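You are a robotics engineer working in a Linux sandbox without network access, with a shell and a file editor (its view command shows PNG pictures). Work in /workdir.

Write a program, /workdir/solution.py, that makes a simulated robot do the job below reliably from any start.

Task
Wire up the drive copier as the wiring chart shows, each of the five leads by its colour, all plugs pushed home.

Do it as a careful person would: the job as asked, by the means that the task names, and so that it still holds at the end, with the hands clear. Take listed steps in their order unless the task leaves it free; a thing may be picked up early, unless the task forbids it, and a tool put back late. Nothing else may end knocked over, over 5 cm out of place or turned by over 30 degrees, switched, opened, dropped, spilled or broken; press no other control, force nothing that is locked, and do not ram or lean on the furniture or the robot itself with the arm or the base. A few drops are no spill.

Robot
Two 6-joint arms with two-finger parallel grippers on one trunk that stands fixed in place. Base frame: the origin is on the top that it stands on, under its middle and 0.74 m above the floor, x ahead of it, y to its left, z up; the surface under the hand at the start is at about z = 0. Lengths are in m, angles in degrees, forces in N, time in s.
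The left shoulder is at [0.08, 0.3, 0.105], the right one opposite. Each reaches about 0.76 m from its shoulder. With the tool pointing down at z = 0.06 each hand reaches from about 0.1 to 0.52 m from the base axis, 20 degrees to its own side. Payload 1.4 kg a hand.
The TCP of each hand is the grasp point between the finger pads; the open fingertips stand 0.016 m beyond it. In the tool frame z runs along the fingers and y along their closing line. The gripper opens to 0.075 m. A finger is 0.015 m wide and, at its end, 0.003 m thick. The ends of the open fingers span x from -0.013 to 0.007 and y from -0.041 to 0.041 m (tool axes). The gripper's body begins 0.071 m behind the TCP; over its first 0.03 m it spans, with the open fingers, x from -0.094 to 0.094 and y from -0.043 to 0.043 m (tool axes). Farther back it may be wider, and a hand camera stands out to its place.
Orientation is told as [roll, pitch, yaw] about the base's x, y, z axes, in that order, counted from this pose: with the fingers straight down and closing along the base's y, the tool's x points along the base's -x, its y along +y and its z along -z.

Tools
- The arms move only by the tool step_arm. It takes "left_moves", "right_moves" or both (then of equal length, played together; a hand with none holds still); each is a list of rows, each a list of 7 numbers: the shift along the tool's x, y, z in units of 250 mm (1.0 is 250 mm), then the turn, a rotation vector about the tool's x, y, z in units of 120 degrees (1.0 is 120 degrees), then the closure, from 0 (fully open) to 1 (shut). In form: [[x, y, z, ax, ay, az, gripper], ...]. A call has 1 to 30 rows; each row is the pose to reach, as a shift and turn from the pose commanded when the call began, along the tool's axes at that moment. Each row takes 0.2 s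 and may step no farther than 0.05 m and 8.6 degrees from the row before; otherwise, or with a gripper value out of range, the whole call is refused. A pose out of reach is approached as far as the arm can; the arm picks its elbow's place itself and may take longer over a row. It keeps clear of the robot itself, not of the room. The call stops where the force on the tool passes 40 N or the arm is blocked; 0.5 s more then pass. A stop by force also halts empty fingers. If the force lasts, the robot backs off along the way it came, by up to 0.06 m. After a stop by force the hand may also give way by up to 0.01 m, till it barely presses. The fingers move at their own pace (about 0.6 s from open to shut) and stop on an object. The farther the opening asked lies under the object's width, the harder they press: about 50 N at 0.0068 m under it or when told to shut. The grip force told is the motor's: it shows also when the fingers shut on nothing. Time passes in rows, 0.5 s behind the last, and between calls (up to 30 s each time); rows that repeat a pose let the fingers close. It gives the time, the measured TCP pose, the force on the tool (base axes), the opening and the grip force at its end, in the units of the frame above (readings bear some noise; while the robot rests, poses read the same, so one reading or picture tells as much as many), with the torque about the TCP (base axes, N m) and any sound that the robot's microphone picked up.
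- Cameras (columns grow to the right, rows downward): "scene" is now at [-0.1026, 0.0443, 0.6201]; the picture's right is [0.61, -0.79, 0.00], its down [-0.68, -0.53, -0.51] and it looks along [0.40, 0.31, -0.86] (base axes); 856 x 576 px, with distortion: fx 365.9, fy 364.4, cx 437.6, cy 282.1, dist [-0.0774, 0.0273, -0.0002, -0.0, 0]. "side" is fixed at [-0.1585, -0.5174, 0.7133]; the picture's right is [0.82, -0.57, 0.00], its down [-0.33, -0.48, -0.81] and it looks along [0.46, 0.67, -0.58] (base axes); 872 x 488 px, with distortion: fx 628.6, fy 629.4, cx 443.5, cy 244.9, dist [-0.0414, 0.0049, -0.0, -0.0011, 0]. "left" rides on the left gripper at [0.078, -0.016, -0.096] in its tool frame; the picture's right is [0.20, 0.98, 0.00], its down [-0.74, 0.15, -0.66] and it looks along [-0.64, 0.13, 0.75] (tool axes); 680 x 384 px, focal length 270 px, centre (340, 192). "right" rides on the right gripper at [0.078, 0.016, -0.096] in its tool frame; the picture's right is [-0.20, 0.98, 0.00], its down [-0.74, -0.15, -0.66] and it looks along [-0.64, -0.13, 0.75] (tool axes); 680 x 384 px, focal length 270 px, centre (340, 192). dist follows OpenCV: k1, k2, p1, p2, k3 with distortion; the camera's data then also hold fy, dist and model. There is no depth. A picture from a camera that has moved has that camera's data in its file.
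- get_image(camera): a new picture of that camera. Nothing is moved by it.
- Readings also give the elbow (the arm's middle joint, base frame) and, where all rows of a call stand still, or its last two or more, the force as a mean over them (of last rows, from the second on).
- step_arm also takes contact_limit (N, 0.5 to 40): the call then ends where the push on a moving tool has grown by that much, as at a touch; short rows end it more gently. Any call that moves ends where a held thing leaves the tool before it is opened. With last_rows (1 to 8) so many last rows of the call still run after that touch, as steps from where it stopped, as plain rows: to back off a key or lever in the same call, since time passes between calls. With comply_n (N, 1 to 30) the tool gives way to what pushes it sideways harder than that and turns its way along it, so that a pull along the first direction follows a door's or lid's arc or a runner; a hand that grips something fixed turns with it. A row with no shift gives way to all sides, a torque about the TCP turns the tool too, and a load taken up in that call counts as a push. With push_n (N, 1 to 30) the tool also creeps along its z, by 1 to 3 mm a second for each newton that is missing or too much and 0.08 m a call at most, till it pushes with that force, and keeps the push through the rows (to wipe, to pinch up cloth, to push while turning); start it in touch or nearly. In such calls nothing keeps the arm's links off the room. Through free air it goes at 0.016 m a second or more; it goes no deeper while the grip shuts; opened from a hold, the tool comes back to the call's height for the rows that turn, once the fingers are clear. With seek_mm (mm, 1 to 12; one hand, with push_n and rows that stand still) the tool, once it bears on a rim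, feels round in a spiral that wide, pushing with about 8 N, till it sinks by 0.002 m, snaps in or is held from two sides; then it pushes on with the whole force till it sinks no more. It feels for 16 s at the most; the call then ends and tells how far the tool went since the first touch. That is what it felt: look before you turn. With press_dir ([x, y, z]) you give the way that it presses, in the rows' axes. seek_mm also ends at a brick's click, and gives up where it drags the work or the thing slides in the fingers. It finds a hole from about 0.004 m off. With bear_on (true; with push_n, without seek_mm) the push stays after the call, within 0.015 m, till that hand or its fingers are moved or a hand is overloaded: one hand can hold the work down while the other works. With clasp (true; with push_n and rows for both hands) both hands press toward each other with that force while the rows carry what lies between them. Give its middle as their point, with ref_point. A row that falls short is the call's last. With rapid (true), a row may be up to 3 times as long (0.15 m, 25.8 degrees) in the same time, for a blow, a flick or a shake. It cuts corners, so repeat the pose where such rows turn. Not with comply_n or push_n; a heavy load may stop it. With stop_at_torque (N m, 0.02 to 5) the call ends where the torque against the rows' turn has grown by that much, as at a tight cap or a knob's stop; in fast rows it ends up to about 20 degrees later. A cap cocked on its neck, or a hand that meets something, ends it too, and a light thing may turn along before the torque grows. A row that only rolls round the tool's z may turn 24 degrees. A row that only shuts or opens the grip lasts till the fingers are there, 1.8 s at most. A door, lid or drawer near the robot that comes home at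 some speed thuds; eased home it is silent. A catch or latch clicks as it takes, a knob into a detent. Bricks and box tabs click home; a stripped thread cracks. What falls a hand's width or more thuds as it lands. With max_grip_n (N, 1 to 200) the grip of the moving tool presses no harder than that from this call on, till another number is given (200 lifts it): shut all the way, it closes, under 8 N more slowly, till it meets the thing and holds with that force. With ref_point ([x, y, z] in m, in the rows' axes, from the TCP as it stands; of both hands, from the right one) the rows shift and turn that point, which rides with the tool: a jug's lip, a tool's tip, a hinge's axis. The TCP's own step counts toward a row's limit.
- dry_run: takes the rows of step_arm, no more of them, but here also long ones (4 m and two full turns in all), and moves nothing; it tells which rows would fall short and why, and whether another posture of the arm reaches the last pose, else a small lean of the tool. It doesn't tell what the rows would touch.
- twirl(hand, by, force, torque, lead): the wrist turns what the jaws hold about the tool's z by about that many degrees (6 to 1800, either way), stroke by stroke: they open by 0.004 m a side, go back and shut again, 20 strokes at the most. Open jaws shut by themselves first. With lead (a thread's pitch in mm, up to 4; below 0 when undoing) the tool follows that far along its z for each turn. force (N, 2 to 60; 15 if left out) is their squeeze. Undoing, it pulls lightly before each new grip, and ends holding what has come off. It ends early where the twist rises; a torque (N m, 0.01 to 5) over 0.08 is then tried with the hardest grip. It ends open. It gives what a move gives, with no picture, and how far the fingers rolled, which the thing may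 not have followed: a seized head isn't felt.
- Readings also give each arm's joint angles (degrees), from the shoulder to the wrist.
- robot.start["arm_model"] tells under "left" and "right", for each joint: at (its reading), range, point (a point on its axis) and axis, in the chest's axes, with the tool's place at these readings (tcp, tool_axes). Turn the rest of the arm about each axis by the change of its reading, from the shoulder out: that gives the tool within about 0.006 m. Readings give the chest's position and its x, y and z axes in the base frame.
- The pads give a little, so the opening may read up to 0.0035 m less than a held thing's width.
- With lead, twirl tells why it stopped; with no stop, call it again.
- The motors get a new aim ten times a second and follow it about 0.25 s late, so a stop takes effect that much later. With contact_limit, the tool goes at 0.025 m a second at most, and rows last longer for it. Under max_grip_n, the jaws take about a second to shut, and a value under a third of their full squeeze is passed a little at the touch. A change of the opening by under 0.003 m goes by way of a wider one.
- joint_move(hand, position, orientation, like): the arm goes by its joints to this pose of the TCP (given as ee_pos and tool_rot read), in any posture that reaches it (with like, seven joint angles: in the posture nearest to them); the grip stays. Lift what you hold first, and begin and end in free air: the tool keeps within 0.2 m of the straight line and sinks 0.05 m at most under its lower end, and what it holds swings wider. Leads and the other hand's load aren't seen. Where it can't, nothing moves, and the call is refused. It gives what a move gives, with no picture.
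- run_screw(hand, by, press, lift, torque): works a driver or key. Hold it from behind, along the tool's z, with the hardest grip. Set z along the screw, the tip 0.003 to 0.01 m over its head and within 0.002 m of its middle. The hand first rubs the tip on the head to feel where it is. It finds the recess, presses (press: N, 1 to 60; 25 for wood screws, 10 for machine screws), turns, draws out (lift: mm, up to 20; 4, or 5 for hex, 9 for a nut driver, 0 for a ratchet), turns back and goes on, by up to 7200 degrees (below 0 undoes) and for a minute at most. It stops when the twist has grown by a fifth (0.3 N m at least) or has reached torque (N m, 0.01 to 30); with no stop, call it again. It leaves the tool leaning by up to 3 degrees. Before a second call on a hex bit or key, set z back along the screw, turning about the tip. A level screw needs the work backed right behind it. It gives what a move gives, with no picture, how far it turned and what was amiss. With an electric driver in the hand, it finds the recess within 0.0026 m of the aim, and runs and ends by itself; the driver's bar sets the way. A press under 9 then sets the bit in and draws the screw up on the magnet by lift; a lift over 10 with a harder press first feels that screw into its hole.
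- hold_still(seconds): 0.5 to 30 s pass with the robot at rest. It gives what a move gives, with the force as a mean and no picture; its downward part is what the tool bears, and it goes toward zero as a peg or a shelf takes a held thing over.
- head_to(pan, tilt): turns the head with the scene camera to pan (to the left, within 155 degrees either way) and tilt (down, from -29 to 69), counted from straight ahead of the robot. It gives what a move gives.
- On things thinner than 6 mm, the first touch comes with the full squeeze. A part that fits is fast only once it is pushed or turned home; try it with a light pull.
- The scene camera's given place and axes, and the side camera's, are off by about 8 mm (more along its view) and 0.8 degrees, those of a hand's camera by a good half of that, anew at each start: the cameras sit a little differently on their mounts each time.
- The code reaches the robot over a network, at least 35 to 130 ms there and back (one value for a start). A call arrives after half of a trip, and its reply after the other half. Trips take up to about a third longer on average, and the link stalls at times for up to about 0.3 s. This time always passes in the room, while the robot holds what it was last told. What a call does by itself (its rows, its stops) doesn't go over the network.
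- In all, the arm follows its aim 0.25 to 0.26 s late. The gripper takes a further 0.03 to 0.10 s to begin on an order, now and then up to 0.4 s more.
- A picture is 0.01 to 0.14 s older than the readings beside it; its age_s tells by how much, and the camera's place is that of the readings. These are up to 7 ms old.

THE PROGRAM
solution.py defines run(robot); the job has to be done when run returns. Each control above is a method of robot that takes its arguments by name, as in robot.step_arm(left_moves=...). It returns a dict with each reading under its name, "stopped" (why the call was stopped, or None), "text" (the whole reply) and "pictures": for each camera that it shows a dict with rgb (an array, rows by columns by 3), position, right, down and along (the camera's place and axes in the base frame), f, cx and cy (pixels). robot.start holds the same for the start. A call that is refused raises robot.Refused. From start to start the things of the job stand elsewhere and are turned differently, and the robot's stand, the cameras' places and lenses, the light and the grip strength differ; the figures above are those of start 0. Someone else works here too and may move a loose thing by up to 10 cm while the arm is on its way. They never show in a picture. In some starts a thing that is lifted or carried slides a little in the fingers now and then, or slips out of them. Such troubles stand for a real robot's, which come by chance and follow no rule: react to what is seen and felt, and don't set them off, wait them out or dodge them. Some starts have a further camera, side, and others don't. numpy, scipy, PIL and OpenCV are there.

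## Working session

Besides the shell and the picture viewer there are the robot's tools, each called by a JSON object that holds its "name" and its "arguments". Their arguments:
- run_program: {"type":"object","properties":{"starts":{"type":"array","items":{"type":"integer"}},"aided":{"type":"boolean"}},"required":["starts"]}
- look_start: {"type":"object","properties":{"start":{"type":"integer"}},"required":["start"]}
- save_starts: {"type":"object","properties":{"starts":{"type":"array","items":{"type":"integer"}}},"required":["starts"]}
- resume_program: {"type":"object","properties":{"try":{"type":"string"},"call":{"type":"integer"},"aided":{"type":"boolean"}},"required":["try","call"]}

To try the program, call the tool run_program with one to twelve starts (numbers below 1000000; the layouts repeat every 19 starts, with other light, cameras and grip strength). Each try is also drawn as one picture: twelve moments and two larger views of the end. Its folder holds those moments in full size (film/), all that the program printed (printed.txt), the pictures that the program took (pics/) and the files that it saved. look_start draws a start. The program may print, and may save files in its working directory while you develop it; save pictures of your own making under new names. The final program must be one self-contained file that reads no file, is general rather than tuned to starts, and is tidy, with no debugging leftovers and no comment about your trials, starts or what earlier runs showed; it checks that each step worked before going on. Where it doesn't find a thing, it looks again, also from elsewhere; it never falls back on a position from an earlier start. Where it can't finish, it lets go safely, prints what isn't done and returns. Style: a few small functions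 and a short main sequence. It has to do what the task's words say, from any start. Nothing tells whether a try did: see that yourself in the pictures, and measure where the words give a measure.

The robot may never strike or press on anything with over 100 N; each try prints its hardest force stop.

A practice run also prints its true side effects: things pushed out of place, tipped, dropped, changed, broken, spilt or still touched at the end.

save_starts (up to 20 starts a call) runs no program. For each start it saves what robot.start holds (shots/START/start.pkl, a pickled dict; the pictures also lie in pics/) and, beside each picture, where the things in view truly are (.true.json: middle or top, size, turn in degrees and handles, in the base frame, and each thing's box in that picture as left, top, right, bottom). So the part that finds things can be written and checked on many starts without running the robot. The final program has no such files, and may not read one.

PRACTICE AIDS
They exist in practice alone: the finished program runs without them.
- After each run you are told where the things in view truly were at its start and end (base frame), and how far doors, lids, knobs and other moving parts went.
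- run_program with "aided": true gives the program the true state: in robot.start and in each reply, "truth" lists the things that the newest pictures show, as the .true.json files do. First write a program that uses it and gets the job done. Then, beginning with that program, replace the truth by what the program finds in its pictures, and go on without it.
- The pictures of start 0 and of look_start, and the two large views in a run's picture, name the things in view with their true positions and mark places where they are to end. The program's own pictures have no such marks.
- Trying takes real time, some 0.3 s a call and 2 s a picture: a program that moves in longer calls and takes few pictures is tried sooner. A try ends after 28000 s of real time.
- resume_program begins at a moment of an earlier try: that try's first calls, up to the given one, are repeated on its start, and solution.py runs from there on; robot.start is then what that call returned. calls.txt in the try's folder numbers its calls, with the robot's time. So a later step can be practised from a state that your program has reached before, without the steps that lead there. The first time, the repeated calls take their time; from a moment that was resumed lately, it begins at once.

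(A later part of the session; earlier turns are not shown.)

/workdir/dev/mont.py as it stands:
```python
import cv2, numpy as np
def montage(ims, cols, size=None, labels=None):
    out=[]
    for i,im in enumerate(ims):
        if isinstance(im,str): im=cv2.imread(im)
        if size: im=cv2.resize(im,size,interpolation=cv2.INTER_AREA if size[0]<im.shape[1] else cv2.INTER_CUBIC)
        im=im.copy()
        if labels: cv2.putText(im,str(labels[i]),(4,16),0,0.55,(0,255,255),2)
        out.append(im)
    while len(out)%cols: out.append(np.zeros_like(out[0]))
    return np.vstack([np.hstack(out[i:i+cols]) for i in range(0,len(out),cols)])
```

```bash
cd /workdir; ls runs runs/002_start0 runs/002_start0/pics | head -70; head -c 5000 runs/002_start0/printed.txt; head -5 runs/002_start0/calls.txt; df -h /workdir
```

```text
runs:
002_start0

runs/002_start0:
calls.txt
film
film.png
log.pkl
pics
printed.txt
solution.py

runs/002_start0/pics:
000_left.json
000_left.png
000_right.json
000_right.png
000_scene.json
000_scene.png
000_side.json
000_side.png
002_left.json
002_left.png
004_left.json
004_left.png
006_left.json
006_left.png
009_left.json
009_left.png
011_left.json
011_left.png
013_left.json
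013_left.png
015_left.json
015_left.png
018_left.json
018_left.png
020_left.json
020_left.png
022_left.json
022_left.png
024_left.json
024_left.png
027_left.json
027_left.png
029_left.json
029_left.png
031_left.json
031_left.png
033_left.json
033_left.png
036_left.json
036_left.png
038_left.json
038_left.png
040_left.json
040_left.png
043_left.json
043_left.png
045_left.json
045_left.png
048_left.json
048_left.png
050_left.json
050_left.png
052_left.json
052_left.png
054_left.json
054_left.png
/workdir/runs/002_start0
go [0.3, 0.3, 0.16] [0, 0, 0] -> [0.3028, 0.2994, 0.1574] [-0.3, 0.1, 0.4] [2.3, -0.7, 0.1] None 1.22 <class 'dict'> []
  img 0.88 ['stopped', 'text', 'taken', 'truth', 'pictures']
time: 1.5
left_ee_pos: [0.3028, 0.2994, 0.1574]
left_tool_rot: [-0.3, 0.1, 0.4]
left_contact_force: [2.3, -0.7, 0.1]
left_moment: [0.02, -0.04, 0.02]
left_opening: 0.0752
left_grip_force: 0.1
left_joint angles: [-0.1, 3.6, 0.0, 93.5, 82.9, 89.7, 0.2]
left_elbow: [0.1001, 0.2973, 0.368]
right_ee_pos: [0.3944, -0.2947, 0.1244]
right_tool_rot: [0.5, 2.1, -0.1]
right_contact_force: [0.3, 0.2, 0.8]
right_moment: [-0.02, 0.0, -0.01]
right_opening: 0.0751
right_grip_force: 0.1
right_joint angles: [0.6, 26.1, 0.0, 73.0, 83.1, 89.5, 0.7]
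right_elbow: [0.195, -0.3009, 0.3415]
left joints allow a turn about the tool's z of: [120.0, -120.0]
chest position: [-0.0001, -0.0001, 0.1049]
chest axes: [[1.0, 0.0, 0.0], [0.0, 1.0, 0.0], [0.0, 0.0, 1.0]]
head pan, tilt: [37.7, 59.5]
taken
[{'name': 'yellow network lead', 'centre': [0.327, 0.345, 0.003], 'corners': [[0.341, 0.17, 0.007], [0.341, 0.17, 0.007], [0.313, 0.519, 0.007], [0.313, 0.519, 0.007]], 'top_z': 0.007}, {'name': 'yellow network plug', 'centre': [0.312, 0.542, 0.007], 'size': [0.015, 0.013, 0.048], 'yaw': 5.0, 'tilt': 90, 'foot_top_z': [0.0, 0.013]}, {'name': 'yellow network plug', 'centre': [0.343, 0.147, 0.007], 'size': [0.015, 0.013, 0.048], 'yaw': -175.0, 'tilt': 90, 'foot_top_z': [0.0, 0.013]}, {'name': 'red power lead', 'centre': [0.332, 0.455, 0.003], 'corners': [[0.344, 0.281, 0.006], [0.344, 0.281, 0.006], [0.319, 0.63, 0.006], [0.319, 0.63, 0.006]], 'top_z': 0.006}, {'name': 'red power plug', 'centre': [0.317, 0.652, 0.006], 'size': [0.012, 0.012, 0.046], 'yaw': 4.0, 'tilt': 90, 'foot_top_z': [0.0, 0.012]}, {'name': 'red power plug', 'centre': [0.345, 0.258, 0.006], 'size': [0.012, 0.012, 0.046], 'yaw': -176.0, 'tilt': 90, 'foot_top_z': [0.0, 0.012]}, {'name': 'green data lead', 'centre': [0.246, 0.27, 0.003], 'corners': [[0.239, 0.096, 0.005], [0.275, 0.442, 0.005], [0.275, 0.442, 0.005], [0.239, 0.096, 0.005]], 'top_z': 0.005}, {'name': 'green data plug', 'centre': [0.282, 0.463, 0.005], 'size': [0.017, 0.01, 0.046], 'yaw': -18.0, 'tilt': 90, 'foot_top_z': [0.0, 0.01]}, {'name': 'green data plug', 'centre': [0.239, 0.074, 0.005], 'size': [0.017, 0.01, 0.046], 'yaw': 180.0, 'tilt': 90, 'foot_top_z': [0.0, 0.01]}, {'name': 'black power lead', 'centre': [0.213, 0.428, 0.004], 'corners': [[0.181, 0.257, 0.007], [0.234, 0.602, 0.006], [0.234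, 0.602, 0.006], [0.181, 0.257, 0.007]], 'top_z': 0.007}, {'name': 'black power plug', 'centre': [0.235, 0.624, 0.006], 'size': [0.012, 0.012, 0.046], 'yaw': -3.0, 'tilt': 90, 'foot_top_z': [0.0, 0.012]}, {'name': 'black power plug', 'centre': [0.176, 0.235, 0.006], 'size': [0.012, 0.012, 0.046], 'yaw': 168.0, 'tilt': 89, 'foot_top_z': [0.0, 0.013]}, {'name': 'blue data lead', 'centre': [0.188, 0.318, 0.003], 'corners': [[0.195, 0.143, 0.005], [0.195, 0.143, 0.005], [0.18, 0.493, 0.005], [0.18, 0.493, 0.005]], 'top_z': 0.005}, {'name': 'blue data plug', 'centre': [0.179, 0.515, 0.005], 'size': [0.017, 0.01, 0.046], 'yaw': 2.0, 'tilt': 90, 'foot_top_z': [0.0, 0.01]}, {'name': 'blue data plug', 'centre': [0.196, 0.121, 0.005], 'size': [0.017, 0.01, 0.046], 'yaw': -178.0, 'tilt': 90, 'foot_top_z': [0.0, 0.01]}, {'name': 'knurled board screw', 'centre': [0.336, -0.272, 0.02], 'size': [0.01, 0.01, 0.018], 'yaw': -90.0, 'tilt': 0, 'foot_top_z': [0.011, 0.028]}]
go [0.27, 0.2, 0.12] [0, 0, 0] -> [0.2699, 0.2012, 0.1195] [-0.3, 0.8, -0.2] [2.7, -1.0, 0.1] None 1.17 <class 'dict'> []
  img 0.82 
go [0.27, 0.3, 0.12] [0, 0, 0] -> [0.2719, 0.2969, 0.1197] [-0.2, 0.3, 0.2] [1.0, -0.4, 0.5] None 1.1 <class 'dict'> []
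  img 0.71 
go [0.27, 0.4, 0.12] [0, 0, 0] -> [0.2667, 0.398, 0.119] [0.0, 0.5, 0.2] [-1.6, -1.6, -1.2] None 1.12 <class 'dict'> []
  img 1.24 
go [0.27, 0.5, 0.12] [0, 0, 0] -> [0.2683, 0.4967, 0.119] [0.4, 0.1, 0.2] [-1.8, -1.3, -0.6] None 1.15 <class 'dict'> []
  img 0.8 
go [0.27, 0.58, 0.12] [0, 0, 0] -> [0.2687, 0.5785, 0.1199] [0.7, 0.1, 0.2] [0.6, 0.0, 0.4] None 1.11 <class 'dict'> []
  img 0.73 
go [0.35, 0.6, 0.05] [0, 0, 0] -> [0.3465, 0.6012, 0.0532] [0.2, 0.5, -0.3] [-3.3, -2.0, -0.5] None 1.37 <class 'dict'> []
  img 0.9 
go [0.35, 0.53, 0.05] [0, 0, 0] -> [0.3482, 0.5327, 0.0473] [-0.1, 0.8, -0.3] [2.3, 2.3, 0.7] None 0.97 <class 'dict'> []
  img 1.24 
go [0.35, 0.45, 0.05] [0, 0, 0] -> [0.3477, 0.4529, 0.0493] [-0.1, 0.8, -0.3] [3.1, 2.1, 0.2] None 0.97 <class 'dict'> []
  img 0.74 
go [0.35, 0.38, 0.05] [0, 0, 0] -> [0.3475, 0.3818, 0.0483] [-0.2, 0.8, -0.3] [2.7, 0.5, -0.6] None 1.05 <class 'dict'> []
  img 0.81 
go [0.35, 0.28, 0.05] [0, 0, 0] -> [0.3494, 0.2788, 0.0479] [-0.2, 0.8, -0.3] [0.2, -0.6, 0.4] None 1.15 <class 'dict'> []
  img 0.8 
go [0.35, 0.2, 0.05] [0, 0, 0] -> [0.3482, 0.2005, 0.0499] [-0.5, 0.0, -0.3] [-3.1, 2.3, -1.0] None 1.01 <class 'dict'> []
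  img 1.14 
go [0.33, 0.2, 0.07] 1 1.5 s step_arm
2 1.5 s get_image
3 2.9 s step_arm
4 3.0 s get_image
5 4.3 s step_arm
Filesystem      Size  Used Avail Use% Mounted on
/dev/vda        252G  1.5G   80G   2% /
```

View /workdir/runs/002_start0/film.png

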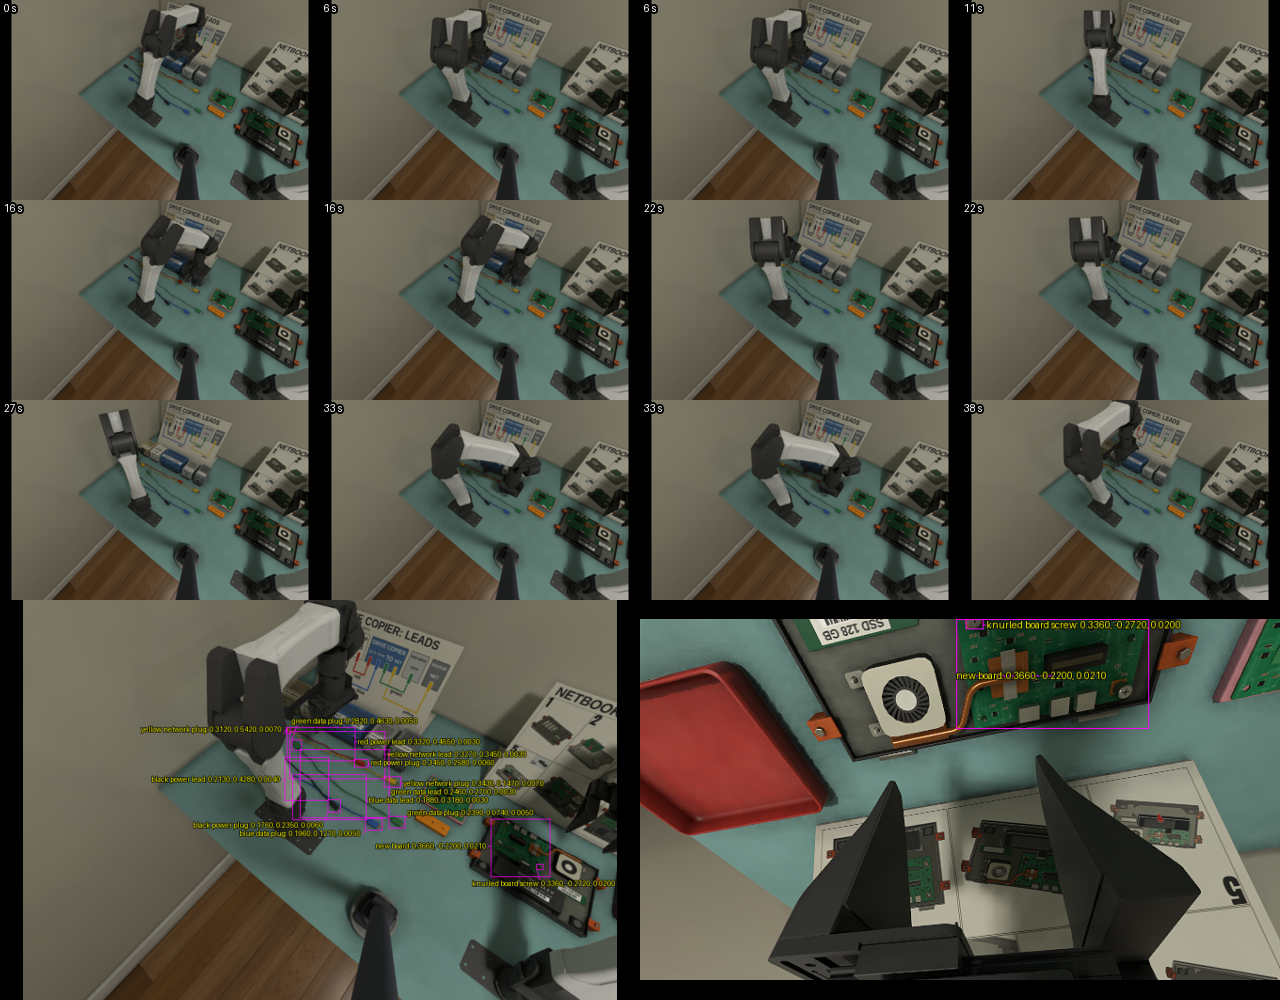

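```bash
cd /workdir; python3 -c "
import sys,pickle; sys.path.insert(0,'dev')
from mont import *
L=pickle.load(open('runs/002_start0/log.pkl','rb'))[1:]
I=[2,5,6,7,8,9,10,14,18,20,21,22]
cv2.imwrite('view/a.png',montage([L[i]['img']['pictures']['left']['rgb'][::-1,::-1,::-1] for i in I],3,None,I))
"
```

```text
(no output)
```

View /workdir/view/a.png

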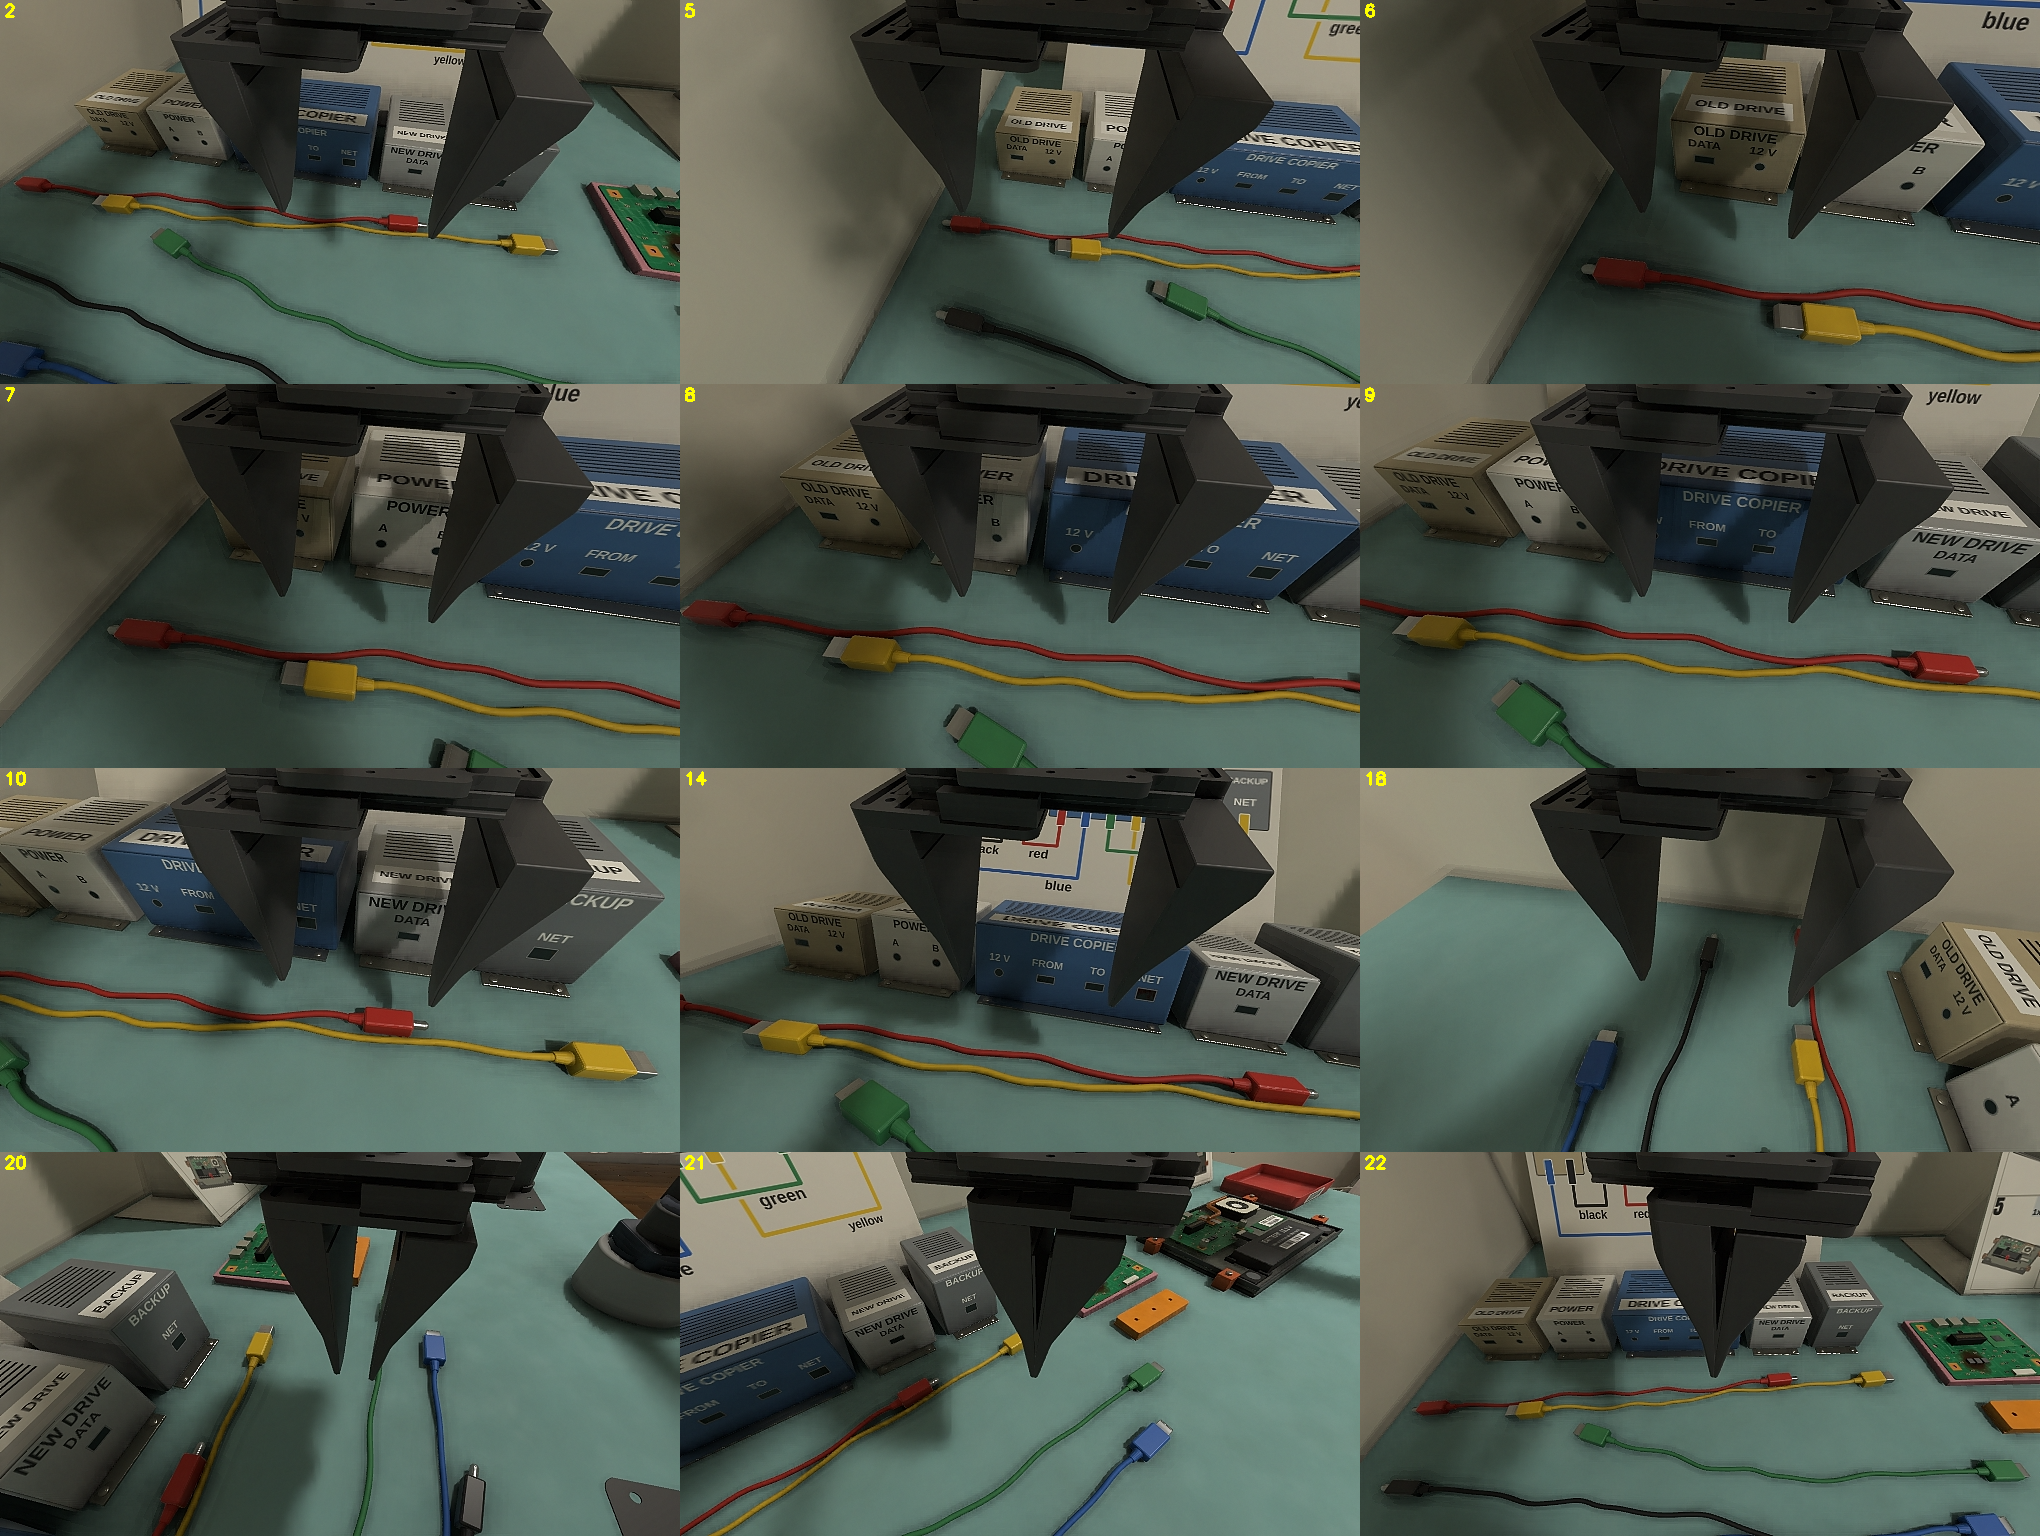

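```bash
cd /workdir; cat > dev/geo.py <<'E'
import numpy as np, cv2, pickle
from scipy.spatial.transform import Rotation as Rot
R0=np.diag([-1.,1,-1])
def rot(rpy): return Rot.from_euler('xyz',rpy,degrees=True).as_matrix()@R0
def T(R,p):
    M=np.eye(4); M[:3,:3]=R; M[:3,3]=p; return M
def camT(p):
    R=np.c_[p['right'],p['down'],p['along']]; u,_,v=np.linalg.svd(R); return T(u@v,p['position'])
def toolT(r): return T(rot(r['left_tool_rot']),r['left_ee_pos'])
def proj(C,X,f=270.4):
    x=(np.asarray(X)-C[:3,3])@C[:3,:3]; return x[...,:2]/x[...,2:]*f+[340,192]
def ray(C,uv,f=270.4):
    uv=np.asarray(uv,float); d=np.concatenate([(uv-[340,192])/f,np.ones(uv.shape[:-1]+(1,))],-1); return d@C[:3,:3].T
def fk(m,q):
    M=np.eye(4)
    for a,p,ax,qi in zip(m['at'],m['point'],m['axis'],q):
        ax=np.array(ax); 
        if not ax.any(): continue
        R=Rot.from_rotvec(ax/np.linalg.norm(ax)*np.radians(qi-a)).as_matrix(); M=M@T(R,np.array(p)-R@p)
    return T(np.eye(3),[0,0,0.105])@M@T(np.array(m['tool_axes']).T,m['tcp'])
inv=np.linalg.inv
E
python3 -c "
import sys; sys.path.insert(0,'dev')
from geo import *
np.set_printoptions(precision=4,suppress=True,linewidth=200)
for i in range(19):
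    s=pickle.load(open(f'shots/{i}/start.pkl','rb'))
    M=inv(toolT(s))@camT(s['pictures']['left'])
    print(i,M[:3,3],M[:3,2],M[:3,0],s['chest position'],s['left_joint angles'])
L=pickle.load(open('runs/002_start0/log.pkl','rb'))
m=L[0]['arm_model']['left']
for l in L[1:]:
    r=l['move']; F=fk(m,r['left_joint angles']); D=inv(F)@toolT(r)
    M=inv(toolT(r))@camT(l['img']['pictures']['left'])
    print(r['left_joint angles'],D[:3,3]*1e3,Rot.from_matrix(D[:3,:3]).as_rotvec(degrees=True).round(2),M[:3,3])
"
```

```text
0 [ 0.0777 -0.0167 -0.0967] [-0.6434  0.1324  0.754 ] [0.2031 0.9792 0.0014] [-0.0001, -0.0001, 0.1049] [0.5, 25.3, 0.0, 75.4, 80.4, 89.6, 0.7]
1 [ 0.0786 -0.0151 -0.0965] [-0.6444  0.133   0.753 ] [0.2032 0.9791 0.0009] [0.0001, 0.0003, 0.1049] [0.5, 25.3, 0.0, 76.4, 79.3, 89.6, 0.5]
2 [ 0.0773 -0.016  -0.0969] [-0.6433  0.1326  0.7541] [0.2025 0.9793 0.0006] [-0.0001, 0.0, 0.1051] [0.6, 25.3, 0.0, 76.5, 78.9, 89.5, 0.6]
3 [ 0.0791 -0.0159 -0.0968] [-0.6438  0.1336  0.7534] [ 0.2022  0.9793 -0.0008] [0.0001, -0.0, 0.1051] [0.5, 25.3, 0.0, 78.3, 77.2, 89.5, 0.6]
4 [ 0.0779 -0.0168 -0.0964] [-0.6428  0.1337  0.7543] [ 0.2028  0.9792 -0.0008] [-0.0, -0.0, 0.1051] [0.5, 25.3, 0.0, 76.6, 78.9, 89.5, 0.6]
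5 [ 0.0781 -0.0169 -0.0963] [-0.6426  0.1329  0.7546] [0.2026 0.9793 0.0001] [-0.0001, 0.0001, 0.105] [0.6, 25.2, 0.0, 77.9, 77.6, 89.6, 0.7]
6 [ 0.0786 -0.0158 -0.0963] [-0.6439  0.1325  0.7536] [0.2022 0.9793 0.0006] [0.0, -0.0001, 0.105] [0.5, 25.3, 0.0, 76.5, 78.8, 89.5, 0.5]
7 [ 0.0778 -0.0159 -0.0969] [-0.6429  0.134   0.7541] [ 0.2021  0.9794 -0.0017] [-0.0, -0.0001, 0.1048] [0.5, 25.2, 0.0, 76.8, 78.9, 89.6, 0.7]
8 [ 0.0776 -0.0161 -0.0963] [-0.6432  0.1346  0.7538] [ 0.2038  0.979  -0.0009] [0.0001, -0.0001, 0.1049] [0.4, 25.4, 0.0, 76.6, 79.4, 89.5, 0.6]
9 [ 0.0785 -0.0159 -0.0966] [-0.644   0.1329  0.7534] [0.2028 0.9792 0.0007] [0.0, -0.0, 0.1049] [0.6, 25.4, 0.0, 74.6, 80.8, 89.6, 0.7]
10 [ 0.0792 -0.017  -0.0955] [-0.6426  0.1354  0.7542] [ 0.2039  0.979  -0.002 ] [-0.0001, -0.0001, 0.105] [-58.9, 1.7, 0.0, 104.9, 72.7, 90.4, -58.5]
11 [ 0.0784 -0.0168 -0.0966] [-0.6425  0.1325  0.7548] [ 0.201   0.9796 -0.0009] [0.0, -0.0001, 0.105] [0.5, 25.3, 0.0, 75.9, 79.4, 89.6, 0.6]
12 [ 0.0785 -0.0153 -0.0966] [-0.6426  0.1328  0.7546] [ 0.2019  0.9794 -0.0004] [0.0001, 0.0, 0.1049] [0.5, 25.4, 0.0, 75.5, 80.3, 89.5, 0.6]
13 [ 0.0774 -0.0161 -0.0967] [-0.6422  0.1341  0.7547] [0.2044 0.9789 0.    ] [0.0001, 0.0001, 0.105] [-58.9, 1.8, 0.0, 105.7, 71.9, 90.7, -58.5]
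14 [ 0.0782 -0.0166 -0.0966] [-0.643   0.1335  0.7542] [0.2047 0.9788 0.0013] [-0.0001, 0.0, 0.1049] [0.5, 25.4, 0.0, 75.0, 80.3, 89.6, 0.6]
15 [ 0.0775 -0.0169 -0.0965] [-0.6436  0.133   0.7537] [0.2024 0.9793 0.    ] [0.0, -0.0, 0.105] [0.5, 25.6, 0.0, 73.6, 82.1, 89.5, 0.6]
16 [ 0.0778 -0.0157 -0.0964] [-0.6435  0.1336  0.7537] [ 0.2029  0.9792 -0.0003] [0.0, 0.0001, 0.1048] [0.5, 24.9, 0.0, 78.6, 77.1, 89.6, 0.6]
17 [ 0.0788 -0.0162 -0.0967] [-0.6428  0.1323  0.7545] [0.2027 0.9792 0.001 ] [0.0, 0.0, 0.1051] [-58.8, 1.7, 0.0, 103.9, 73.9, 90.5, -58.6]
18 [ 0.078  -0.0169 -0.0967] [-0.6426  0.1323  0.7547] [0.2034 0.9791 0.0016] [-0.0, -0.0001, 0.1049] [0.6, 25.3, 0.0, 76.4, 79.1, 89.5, 0.5]
[-0.1, 3.6, 0.0, 93.5, 82.9, 89.7, 0.2] [0.2404 0.0413 0.0386] [-0.   0.1 -0.1] [ 0.0779 -0.0166 -0.0965]
[20.9, 0.7, 0.0, 105.3, 74.6, 89.4, 20.7] [ 0.1992  0.0014 -0.0641] [-0.05  0.02  0.  ] [ 0.0779 -0.0167 -0.0963]
[0.5, -3.2, 0.0, 108.9, 74.6, 89.8, 0.7] [ 0.0947 -0.0895  0.2758] [-0.   -0.01 -0.  ] [ 0.0779 -0.0165 -0.0968]
[-21.3, -0.2, 0.0, 106.3, 74.4, 90.1, -21.1] [-0.2423  0.2133 -0.2164] [-0.09 -0.   -0.  ] [ 0.0781 -0.0166 -0.0964]
[-37.8, 10.4, 0.0, 94.7, 74.8, 90.4, -37.6] [-0.0181 -0.2961 -0.4042] [-0.03 -0.06  0.  ] [ 0.0779 -0.0163 -0.0968]
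[-47.6, 22.8, 0.0, 78.3, 78.5, 90.5, -47.4] [-0.3039  0.0839 -0.0188] [-0.07  0.    0.  ] [ 0.0778 -0.0167 -0.0965]
[-42.1, 41.8, 0.0, 63.9, 74.5, 90.5, -42.4] [0.3338 0.0755 0.1747] [ 0.03  0.02 -0.  ] [ 0.0781 -0.0167 -0.0968]
[-34.8, 32.0, 0.0, 81.4, 67.4, 90.4, -35.1] [-0.1446  0.2801 -0.2329] [-0.04 -0.08 -0.  ] [ 0.0777 -0.017  -0.0964]
[-24.6, 23.0, 0.0, 94.3, 63.5, 90.2, -24.9] [-0.0991  0.2288  0.0134] [-0.06 -0.01 -0.  ] [ 0.0779 -0.0164 -0.0964]
[-13.8, 18.1, 0.0, 101.3, 61.4, 90.0, -14.1] [ 0.1369  0.1367 -0.0378] [-0.    0.02 -0.  ] [ 0.078  -0.0167 -0.0964]
[3.5, 16.5, 0.0, 103.6, 60.7, 89.8, 3.3] [-0.4573 -0.3666 -0.3879] [ 0.04 -0.01  0.1 ] [ 0.0782 -0.0165 -0.0965]
[16.5, 18.2, 0.0, 100.6, 61.0, 89.5, 16.2] [-0.0871  0.2147  0.1127] [-0.04  0.05 -0.  ] [ 0.078  -0.017  -0.0966]
[22.4, -6.9, 0.0, 124.5, 39.6, 99.0, 20.4] [-0.3081 -0.3073 -0.2124] [ 0.11 -0.08  0.01] [ 0.0777 -0.0165 -0.0965]
[0.2, -12.3, 0.0, 129.0, 38.5, 90.3, 0.2] [ 0.0896 -0.0344  0.0862] [0.01 0.1  0.02] [ 0.078  -0.0165 -0.0963]
[-22.4, -8.1, 0.0, 125.8, 38.9, 81.1, -20.4] [-0.4342 -0.0089 -0.1242] [-0.08 -0.06 -0.02] [ 0.078  -0.0165 -0.0964]
[-39.7, 3.9, 0.0, 113.5, 42.6, 74.7, -36.9] [-0.1588  0.1659  0.2125] [-0.02  0.09  0.08] [ 0.0778 -0.0166 -0.0964]
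[-49.2, 16.6, 0.0, 98.2, 48.0, 71.8, -46.4] [ 0.1112 -0.0633  0.0542] [0.03 0.04 0.01] [ 0.0778 -0.0165 -0.0963]
[-46.4, 11.0, 0.0, 95.0, 75.0, 90.0, -1.8] [-0.221  -0.3345 -0.2024] [ 0.06 -0.   -0.  ] [ 0.0785 -0.0165 -0.0968]
[-57.0, 17.1, 0.0, 94.6, 68.3, 90.0, 32.1] [-0.2903 -0.3302 -0.2031] [ 0.1  -0.11 -0.  ] [ 0.0786 -0.0166 -0.0967]
[-0.3, -7.9, 0.0, 113.5, 74.5, 89.8, 0.5] [-0.0844  0.0028 -0.0427] [-0. -0. -0.] [ 0.0779 -0.0167 -0.0962]
[36.9, -6.8, 0.0, 120.4, 66.0, 89.9, -52.1] [-0.0472 -0.1752 -0.0321] [ 0.05  0.03 -0.  ] [ 0.0775 -0.016  -0.096 ]
[30.9, -3.5, 0.0, 109.5, 74.0, 89.9, -14.6] [-0.0748 -0.1066 -0.1831] [-0.    0.02 -0.  ] [ 0.0777 -0.0162 -0.0965]
[-8.2, -7.4, 0.0, 99.8, 87.5, 90.3, -20.4] [0.0249 0.0336 0.0863] [ 0.01 -0.01 -0.  ] [ 0.0778 -0.0166 -0.097 ]
[-8.3, -7.2, 0.0, 99.8, 87.5, 90.3, -20.5] [-0.1724  0.139  -0.0157] [-0.06 -0.    0.1 ] [ 0.0779 -0.0166 -0.0967]
```

```bash
cd /workdir; cat > solution.py <<'E'
import numpy as np, pickle, time, os
from scipy.spatial.transform import Rotation as Rot
R0=np.diag([-1.,1,-1])
def rot(rpy): return Rot.from_euler('xyz',rpy,degrees=True).as_matrix()@R0
def run(robot):
    log=[robot.start]
    st={'r':robot.start}
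    def pose(): return np.array(st['r']['left_ee_pos']),rot(st['r']['left_tool_rot'])
    cmd=list(pose())
    def go(p,rpy,g=1,step=0.03):
        p0,Ra=cmd; Rb=rot(rpy)
        d=Ra.T@(np.array(p)-p0); w=Rot.from_matrix(Ra.T@Rb).as_rotvec(degrees=True)
        n=int(max(2,np.ceil(np.linalg.norm(d)/step),np.ceil(np.linalg.norm(w)/8)))
        rows=[list(d*k/n/0.25)+list(w*k/n/120)+[g] for k in range(1,n+1)]
        r=robot.step_arm(left_moves=rows); st['r']=r
        cmd[:]=[np.array(p),Rb]
        r=robot.hold_still(seconds=0.5)
        im=robot.get_image(camera='left')
        log.append({'cmd':(p,rpy,g),'move':{k:v for k,v in r.items() if k!='pictures'},'img':im})
    go([0.25,0.4,0.14],[0,0,0],0)
    for g in (0.25,0.5,0.75,1): go([0.25,0.4,0.14],[0,0,0],g)
    for y in (0.3,0.2,0.3,0.4,0.5,0.58):
        go([0.27,y,0.12],[0,0,0])
    for y in (0.6,0.55,0.5,0.45,0.4,0.35,0.3,0.25,0.2,0.15):
        go([0.35,y,0.05],[0,0,0])
    for y in (0.15,0.2,0.25,0.3,0.35,0.4,0.45,0.5,0.55,0.6):
        go([0.385,y,0.09],[0,-35,0])
    for y in (0.58,0.5,0.42,0.34,0.26,0.18):
        go([0.385,y,0.11],[0,-20,0])
    for y in (0.2,0.3,0.4,0.5):
        go([0.35,y,0.09],[0,-10,30])
    for y in (0.5,0.4,0.3):
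        go([0.35,y,0.09],[0,-10,-30])
    go([0.3,0.45,0.08],[0,0,45])
    go([0.3,0.45,0.08],[0,0,70])
    go([0.25,0.35,0.12],[15,0,0])
    go([0.25,0.35,0.12],[-15,0,0])
    go([0.3,0.35,0.08],[0,0,-70])
    go([0.25,0.3,0.12],[0,0,-45])
    go([0.25,0.4,0.17],[0,0,0])
    go([0.3,0.45,0.25],[0,-45,0],0)
    go([0.3,0.35,0.25],[0,-45,0],1)
    pickle.dump(log,open('log.pkl','wb'))
E
```

```text
(no output)
```

{"name": "run_program", "arguments": {"starts": [0,5,8], "aided": true}}

```text
start 0: the program ran to its end; ended at 127 s after 159 calls; force stops 0; side effects: none; picture: runs/003_start0/film.png
truly, at the start (base frame, m): yellow network lead middle [0.327, 0.345, 0.003]; yellow network plug middle [0.312, 0.542, 0.007], turned 5.0 degrees; yellow network plug middle [0.343, 0.147, 0.007], turned -175.0 degrees; red power lead middle [0.332, 0.455, 0.003]; red power plug middle [0.317, 0.652, 0.006], turned 4.0 degrees; red power plug middle [0.345, 0.258, 0.006], turned -176.0 degrees; green data lead middle [0.246, 0.27, 0.003]; green data plug middle [0.282, 0.463, 0.005], turned -18.0 degrees; green data plug middle [0.239, 0.074, 0.005], turned 180.0 degrees; black power lead middle [0.213, 0.428, 0.004]; black power plug middle [0.235, 0.624, 0.006], turned -3.0 degrees; black power plug middle [0.176, 0.235, 0.006], turned 168.0 degrees; blue data lead middle [0.188, 0.318, 0.003]; blue data plug middle [0.179, 0.515, 0.005], turned 2.0 degrees; blue data plug middle [0.196, 0.121, 0.005], turned -178.0 degrees; knurled board screw middle [0.336, -0.272, 0.02], turned -90.0 degrees
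truly, at the end (base frame, m): yellow network lead middle [0.327, 0.345, 0.003]; yellow network plug middle [0.312, 0.542, 0.007], turned 5.0 degrees; yellow network plug middle [0.343, 0.147, 0.007], turned -175.0 degrees; red power lead middle [0.332, 0.455, 0.003]; red power plug middle [0.317, 0.652, 0.006], turned 4.0 degrees; red power plug middle [0.345, 0.258, 0.006], turned -176.0 degrees; green data lead middle [0.246, 0.27, 0.003]; green data plug middle [0.282, 0.463, 0.005], turned -18.0 degrees; green data plug middle [0.239, 0.074, 0.005], turned 180.0 degrees; black power lead middle [0.213, 0.428, 0.004]; black power plug middle [0.235, 0.624, 0.006], turned -3.0 degrees; black power plug middle [0.176, 0.235, 0.006], turned 168.0 degrees; blue data lead middle [0.188, 0.318, 0.003]; blue data plug middle [0.179, 0.515, 0.005], turned 2.0 degrees; blue data plug middle [0.196, 0.121, 0.005], turned -178.0 degrees; knurled board screw middle [0.336, -0.272, 0.02], turned -90.0 degrees

start 5: the program ran to its end; ended at 125 s after 159 calls; force stops 0; side effects: none; picture: runs/003_start5/film.png
truly, at the start (base frame, m): yellow network lead middle [0.339, 0.355, 0.004]; yellow network plug middle [0.327, 0.551, 0.007], turned -6.0 degrees; yellow network plug middle [0.362, 0.159, 0.007], turned -177.0 degrees; red power lead middle [0.327, 0.431, 0.003]; red power plug middle [0.363, 0.613, 0.006], turned 15.0 degrees; red power plug middle [0.301, 0.247, 0.006], turned -172.0 degrees; green data lead middle [0.246, 0.325, 0.003]; green data plug middle [0.253, 0.521, 0.005], turned -2.0 degrees; green data plug middle [0.24, 0.127, 0.005], turned 178.0 degrees; black power lead middle [0.211, 0.445, 0.003]; black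 power plug middle [0.203, 0.642, 0.006], turned 2.0 degrees; black power plug middle [0.219, 0.248, 0.006], turned -178.0 degrees; blue data lead middle [0.143, 0.357, 0.003]; blue data plug middle [0.1, 0.55, 0.005], turned 12.0 degrees; blue data plug middle [0.184, 0.165, 0.005], turned -168.0 degrees; knurled board screw middle [0.336, -0.272, 0.02], turned -90.0 degrees
truly, at the end (base frame, m): yellow network lead middle [0.339, 0.355, 0.004]; yellow network plug middle [0.327, 0.551, 0.007], turned -6.0 degrees; yellow network plug middle [0.362, 0.159, 0.007], turned -177.0 degrees; red power lead middle [0.327, 0.431, 0.003]; red power plug middle [0.363, 0.613, 0.006], turned 15.0 degrees; red power plug middle [0.301, 0.247, 0.006], turned -172.0 degrees; green data lead middle [0.246, 0.325, 0.003]; green data plug middle [0.253, 0.521, 0.005], turned -2.0 degrees; green data plug middle [0.24, 0.127, 0.005], turned 178.0 degrees; black power lead middle [0.211, 0.445, 0.003]; black power plug middle [0.219, 0.248, 0.006], turned -178.0 degrees; blue data lead middle [0.143, 0.357, 0.003]; blue data plug middle [0.1, 0.55, 0.005], turned 12.0 degrees; blue data plug middle [0.184, 0.165, 0.005], turned -168.0 degrees; knurled board screw middle [0.336, -0.272, 0.02], turned -90.0 degrees; new board middle [0.366, -0.22, 0.021], turned -90.0 degrees

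start 8: the program ran to its end; ended at 131 s after 159 calls; force stops 0; side effects: none; picture: runs/003_start8/film.png
truly, at the start (base frame, m): yellow network lead middle [0.328, 0.301, 0.003]; yellow network plug middle [0.313, 0.498, 0.007], turned 4.0 degrees; yellow network plug middle [0.343, 0.103, 0.007], turned -176.0 degrees; red power lead middle [0.346, 0.43, 0.003]; red power plug middle [0.333, 0.627, 0.006], turned 3.0 degrees; red power plug middle [0.357, 0.233, 0.006], turned -177.0 degrees; green data lead middle [0.24, 0.268, 0.003]; green data plug middle [0.24, 0.465, 0.005], turned -1.0 degrees; green data plug middle [0.243, 0.071, 0.005], turned -179.0 degrees; black power lead middle [0.189, 0.45, 0.004]; black power plug middle [0.169, 0.646, 0.006], turned 5.0 degrees; black power plug middle [0.204, 0.254, 0.006], turned -179.0 degrees; blue data lead middle [0.216, 0.449, 0.003]; blue data plug middle [0.271, 0.638, 0.005], turned -18.0 degrees; blue data plug middle [0.158, 0.261, 0.005], turned 164.0 degrees; knurled board screw middle [0.336, -0.272, 0.02], turned -90.0 degrees
truly, at the end (base frame, m): yellow network lead middle [0.328, 0.301, 0.003]; yellow network plug middle [0.313, 0.498, 0.007], turned 4.0 degrees; yellow network plug middle [0.343, 0.103, 0.007], turned -176.0 degrees; red power lead middle [0.346, 0.43, 0.003]; red power plug middle [0.333, 0.627, 0.006], turned 3.0 degrees; red power plug middle [0.357, 0.233, 0.006], turned -177.0 degrees; green data lead middle [0.24, 0.268, 0.003]; green data plug middle [0.24, 0.465, 0.005], turned -1.0 degrees; green data plug middle [0.243, 0.071, 0.005], turned -179.0 degrees; black power lead middle [0.189, 0.45, 0.004]; black power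 plug middle [0.204, 0.254, 0.006], turned -179.0 degrees; blue data lead middle [0.216, 0.449, 0.003]; blue data plug middle [0.271, 0.638, 0.005], turned -18.0 degrees; blue data plug middle [0.158, 0.261, 0.005], turned 164.0 degrees; knurled board screw middle [0.336, -0.272, 0.02], turned -90.0 degrees; new board middle [0.366, -0.22, 0.021], turned -90.0 degrees
```

```bash
cd /workdir; cat > dev/sfm.py <<'E'
import sys; sys.path.insert(0,'dev')
from geo import *
from scipy.optimize import least_squares
import scipy.sparse as sp
np.set_printoptions(precision=2,suppress=True,linewidth=200)
def tracks(run):
    L=pickle.load(open(f'runs/{run}/log.pkl','rb'))[1:]
    L=L[4:-2]
    P=[l['img']['pictures']['left'] for l in L]
    G=np.array([cv2.cvtColor(p['rgb'],cv2.COLOR_RGB2GRAY) for p in P])
    mask=np.full((384,680),255,np.uint8)
    cv2.fillPoly(mask,[np.array([[325,135],[410,280],[410,384],[140,384],[150,290],[230,280]])],0)
    sift=cv2.SIFT_create(contrastThreshold=0.02,enable_precise_upscale=True)
    K=[sift.detectAndCompute(g,mask) for g in G]
    U=[np.array([k.pt for k in kk[0]])+0.5 for kk in K]
    C=[camT(p) for p in P]
    par={}
    def find(a):
        while par.setdefault(a,a)!=a: par[a]=par[par[a]]; a=par[a]
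        return a
    bf=cv2.BFMatcher()
    Kc=np.array([[270.4,0,340],[0,270.4,192],[0,0,1]])
    for i in range(len(P)):
        for j in range(i):
            m=[a for a,b in bf.knnMatch(K[i][1],K[j][1],k=2) if a.distance<0.65*b.distance]
            if len(m)<15: continue
            a=U[i][[x.queryIdx for x in m]]; b=U[j][[x.trainIdx for x in m]]
            E,inl=cv2.findEssentialMat(a,b,Kc,cv2.RANSAC,0.999,0.6)
            if inl is None or inl.sum()<12: continue
            for x,o in zip(m,inl.ravel()):
                if o: par[find((i,tuple(U[i][x.queryIdx])))]=find((j,tuple(U[j][x.trainIdx])))
    tr={}
    for k in list(par): tr.setdefault(find(k),[]).append(k)
    tr=[t for t in tr.values() if len(t)>=4 and len({a for a,_ in t})==len(t)]
    return L,C,tr
def tri(C,t):
    A=np.zeros((3,3)); b=np.zeros(3)
    for i,uv in t:
        d=ray(C[i],uv); d/=np.linalg.norm(d); M=np.eye(3)-np.outer(d,d); A+=M; b+=M@C[i][:3,3]
    return np.linalg.solve(A,b),np.linalg.eigvalsh(A)[0]
def ba(C,tr,C0,f=270.4,its=30,free_f=False):
    X=[tri(C,t) for t in tr]; ok=[i for i,(x,e) in enumerate(X) if e>0.02 and -0.1<x[2]<0.4 and 0<x[0]<0.8 and abs(x[1])<0.9]
    tr=[tr[i] for i in ok]; X=np.array([X[i][0] for i in ok])
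    ci=np.array([i for t in tr for i,_ in t]); uv=np.array([u for t in tr for _,u in t]); pi=np.array([k for k,t in enumerate(tr) for _ in t])
    C=np.array(C); n=len(C); K=np.array([f,340,192.,0])
    for it in range(its):
        x=np.einsum('nji,nj->ni',C[ci,:3,:3],X[pi]-C[ci,:3,3]); xn=x[:,:2]/x[:,2:]; r2=(xn**2).sum(1,keepdims=True)
        r=xn*K[0]*(1+K[3]*r2)+K[1:3]-uv
        s=max(0.3,10*0.7**it); w=1/np.sqrt(1+(r**2).sum(1)/s**2)
        J=np.zeros((len(r),2,3)); J[:,0,0]=J[:,1,1]=K[0]/x[:,2]; J[:,:,2]=-K[0]*xn/x[:,2:]
        Jx=np.einsum('nab,ncb->nac',J,C[ci,:3,:3]); Jr=np.cross(J,x[:,None,:])
        Jk=np.zeros((len(r),2,4)); Jk[:,:,0]=xn; Jk[:,0,1]=Jk[:,1,2]=1; Jk[:,:,3]=xn*K[0]*r2
        vals=np.concatenate([Jr,-Jx,Jx,Jk*free_f],2)*w[:,None,None]
        cols=np.concatenate([ci[:,None]*6+np.arange(6),6*n+pi[:,None]*3+np.arange(3),0*pi[:,None]+6*n+3*len(X)+np.arange(4)],1)[:,None,:].repeat(2,1)
        A=sp.csr_matrix((vals.ravel(),(np.arange(2*len(r)).repeat(13),cols.ravel())))
        H=(A.T@A); g=A.T@(r*w[:,None]).ravel()
        pw=np.zeros(A.shape[1]); pr=np.zeros(A.shape[1])
        for i in range(n):
            pw[6*i:6*i+3]=1; pw[6*i+3:6*i+6]=100.; pr[6*i:6*i+3]=Rot.from_matrix(C0[i][:3,:3].T@C[i,:3,:3]).as_rotvec(); pr[6*i+3:6*i+6]=C[i,:3,3]-C0[i][:3,3]
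        d=-sp.linalg.spsolve((H+sp.diags(pw+1e-3+H.diagonal()*1e-3*0.5**it)).tocsc(),g+pw*pr)
        for i in range(n): C[i,:3,:3]=C[i,:3,:3]@Rot.from_rotvec(d[6*i:6*i+3]).as_matrix(); C[i,:3,3]+=d[6*i+3:6*i+6]
        X+=d[6*n:-4].reshape(-1,3); K+=d[-4:]
    e=np.linalg.norm(r,axis=1); print('pts',len(X),'obs',len(e),'median',np.median(e),'K',K.round(3).tolist(),'min inl',np.bincount(ci[e<0.7],minlength=n))
    return C,X,ci,pi,uv,e
if __name__=='__main__':
  for run in sys.argv[1:]:
    L,C0,tr=tracks(run)
    C,X,ci,pi,uv,e=ba(C0,tr,C0)
    ba(C,tr,C0,free_f=True)
    pickle.dump((C0,C,X,ci,pi,uv,e),open(f'runs/{run}/sfm.pkl','wb'))
E
python3 dev/sfm.py 003_start0 003_start5 003_start8
```

```text
pts 331 obs 2082 median 0.19801138580499794 K [270.4, 340.0, 192.0, 0.0] min inl [43 56 19 56 46 23 17 10 20 19 20 25 30 38 26 26 23 51 49 50 62 47 49 43 51 57 42 23 39 38 49 52 45  4 15 16 30 15 15 34 34 22 34 46 11 26 32]
pts 331 obs 2082 median 0.19357116580667433 K [269.797, 339.449, 191.934, -0.001] min inl [44 57 19 58 45 22 17 10 20 22 21 25 30 38 25 26 24 51 50 50 65 47 48 42 49 57 44 23 39 39 51 52 47  4 16 16 29 14 15 34 34 23 35 46 11 26 32]
pts 358 obs 2260 median 0.2179313841112429 K [270.4, 340.0, 192.0, 0.0] min inl [57 55 26 53 44 37 18 13 23 31 31 41 29 48 35 24 14 37 38 44 48 43 53 50 51 42 30 38 56 48 59 49 28  3 16 19 25 27 26 34 45 29 35 45 20  6 55]
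pts 360 obs 2268 median 0.22364083339975216 K [271.268, 339.313, 192.427, -0.0] min inl [57 56 27 53 42 40 20 12 23 32 32 42 31 50 34 26 17 38 39 45 49 45 55 49 52 42 34 37 56 49 59 55 28  3 16 19 25 27 26 35 42 29 34 45 22  6 52]
pts 670 obs 4804 median 0.23697893946716303 K [270.4, 340.0, 192.0, 0.0] min inl [ 64  92  24  91  69  34  30  13  31  57  96  59  66  83  64  44  25 111 109 144 175 140 148 142 145 104  67  66 130 136 122 104  87  27  37  67  59  33  44 119  73  47  62  62  59  39  62]
pts 669 obs 4800 median 0.23427616495254067 K [270.208, 339.849, 191.757, -0.001] min inl [ 64  92  25  91  71  35  30  14  32  57  97  58  66  86  64  41  27 113 110 147 176 137 148 144 143 103  66  66 130 138 122 104  88  27  40  66  59  33  43 119  76  55  62  60  60  38  62]
```

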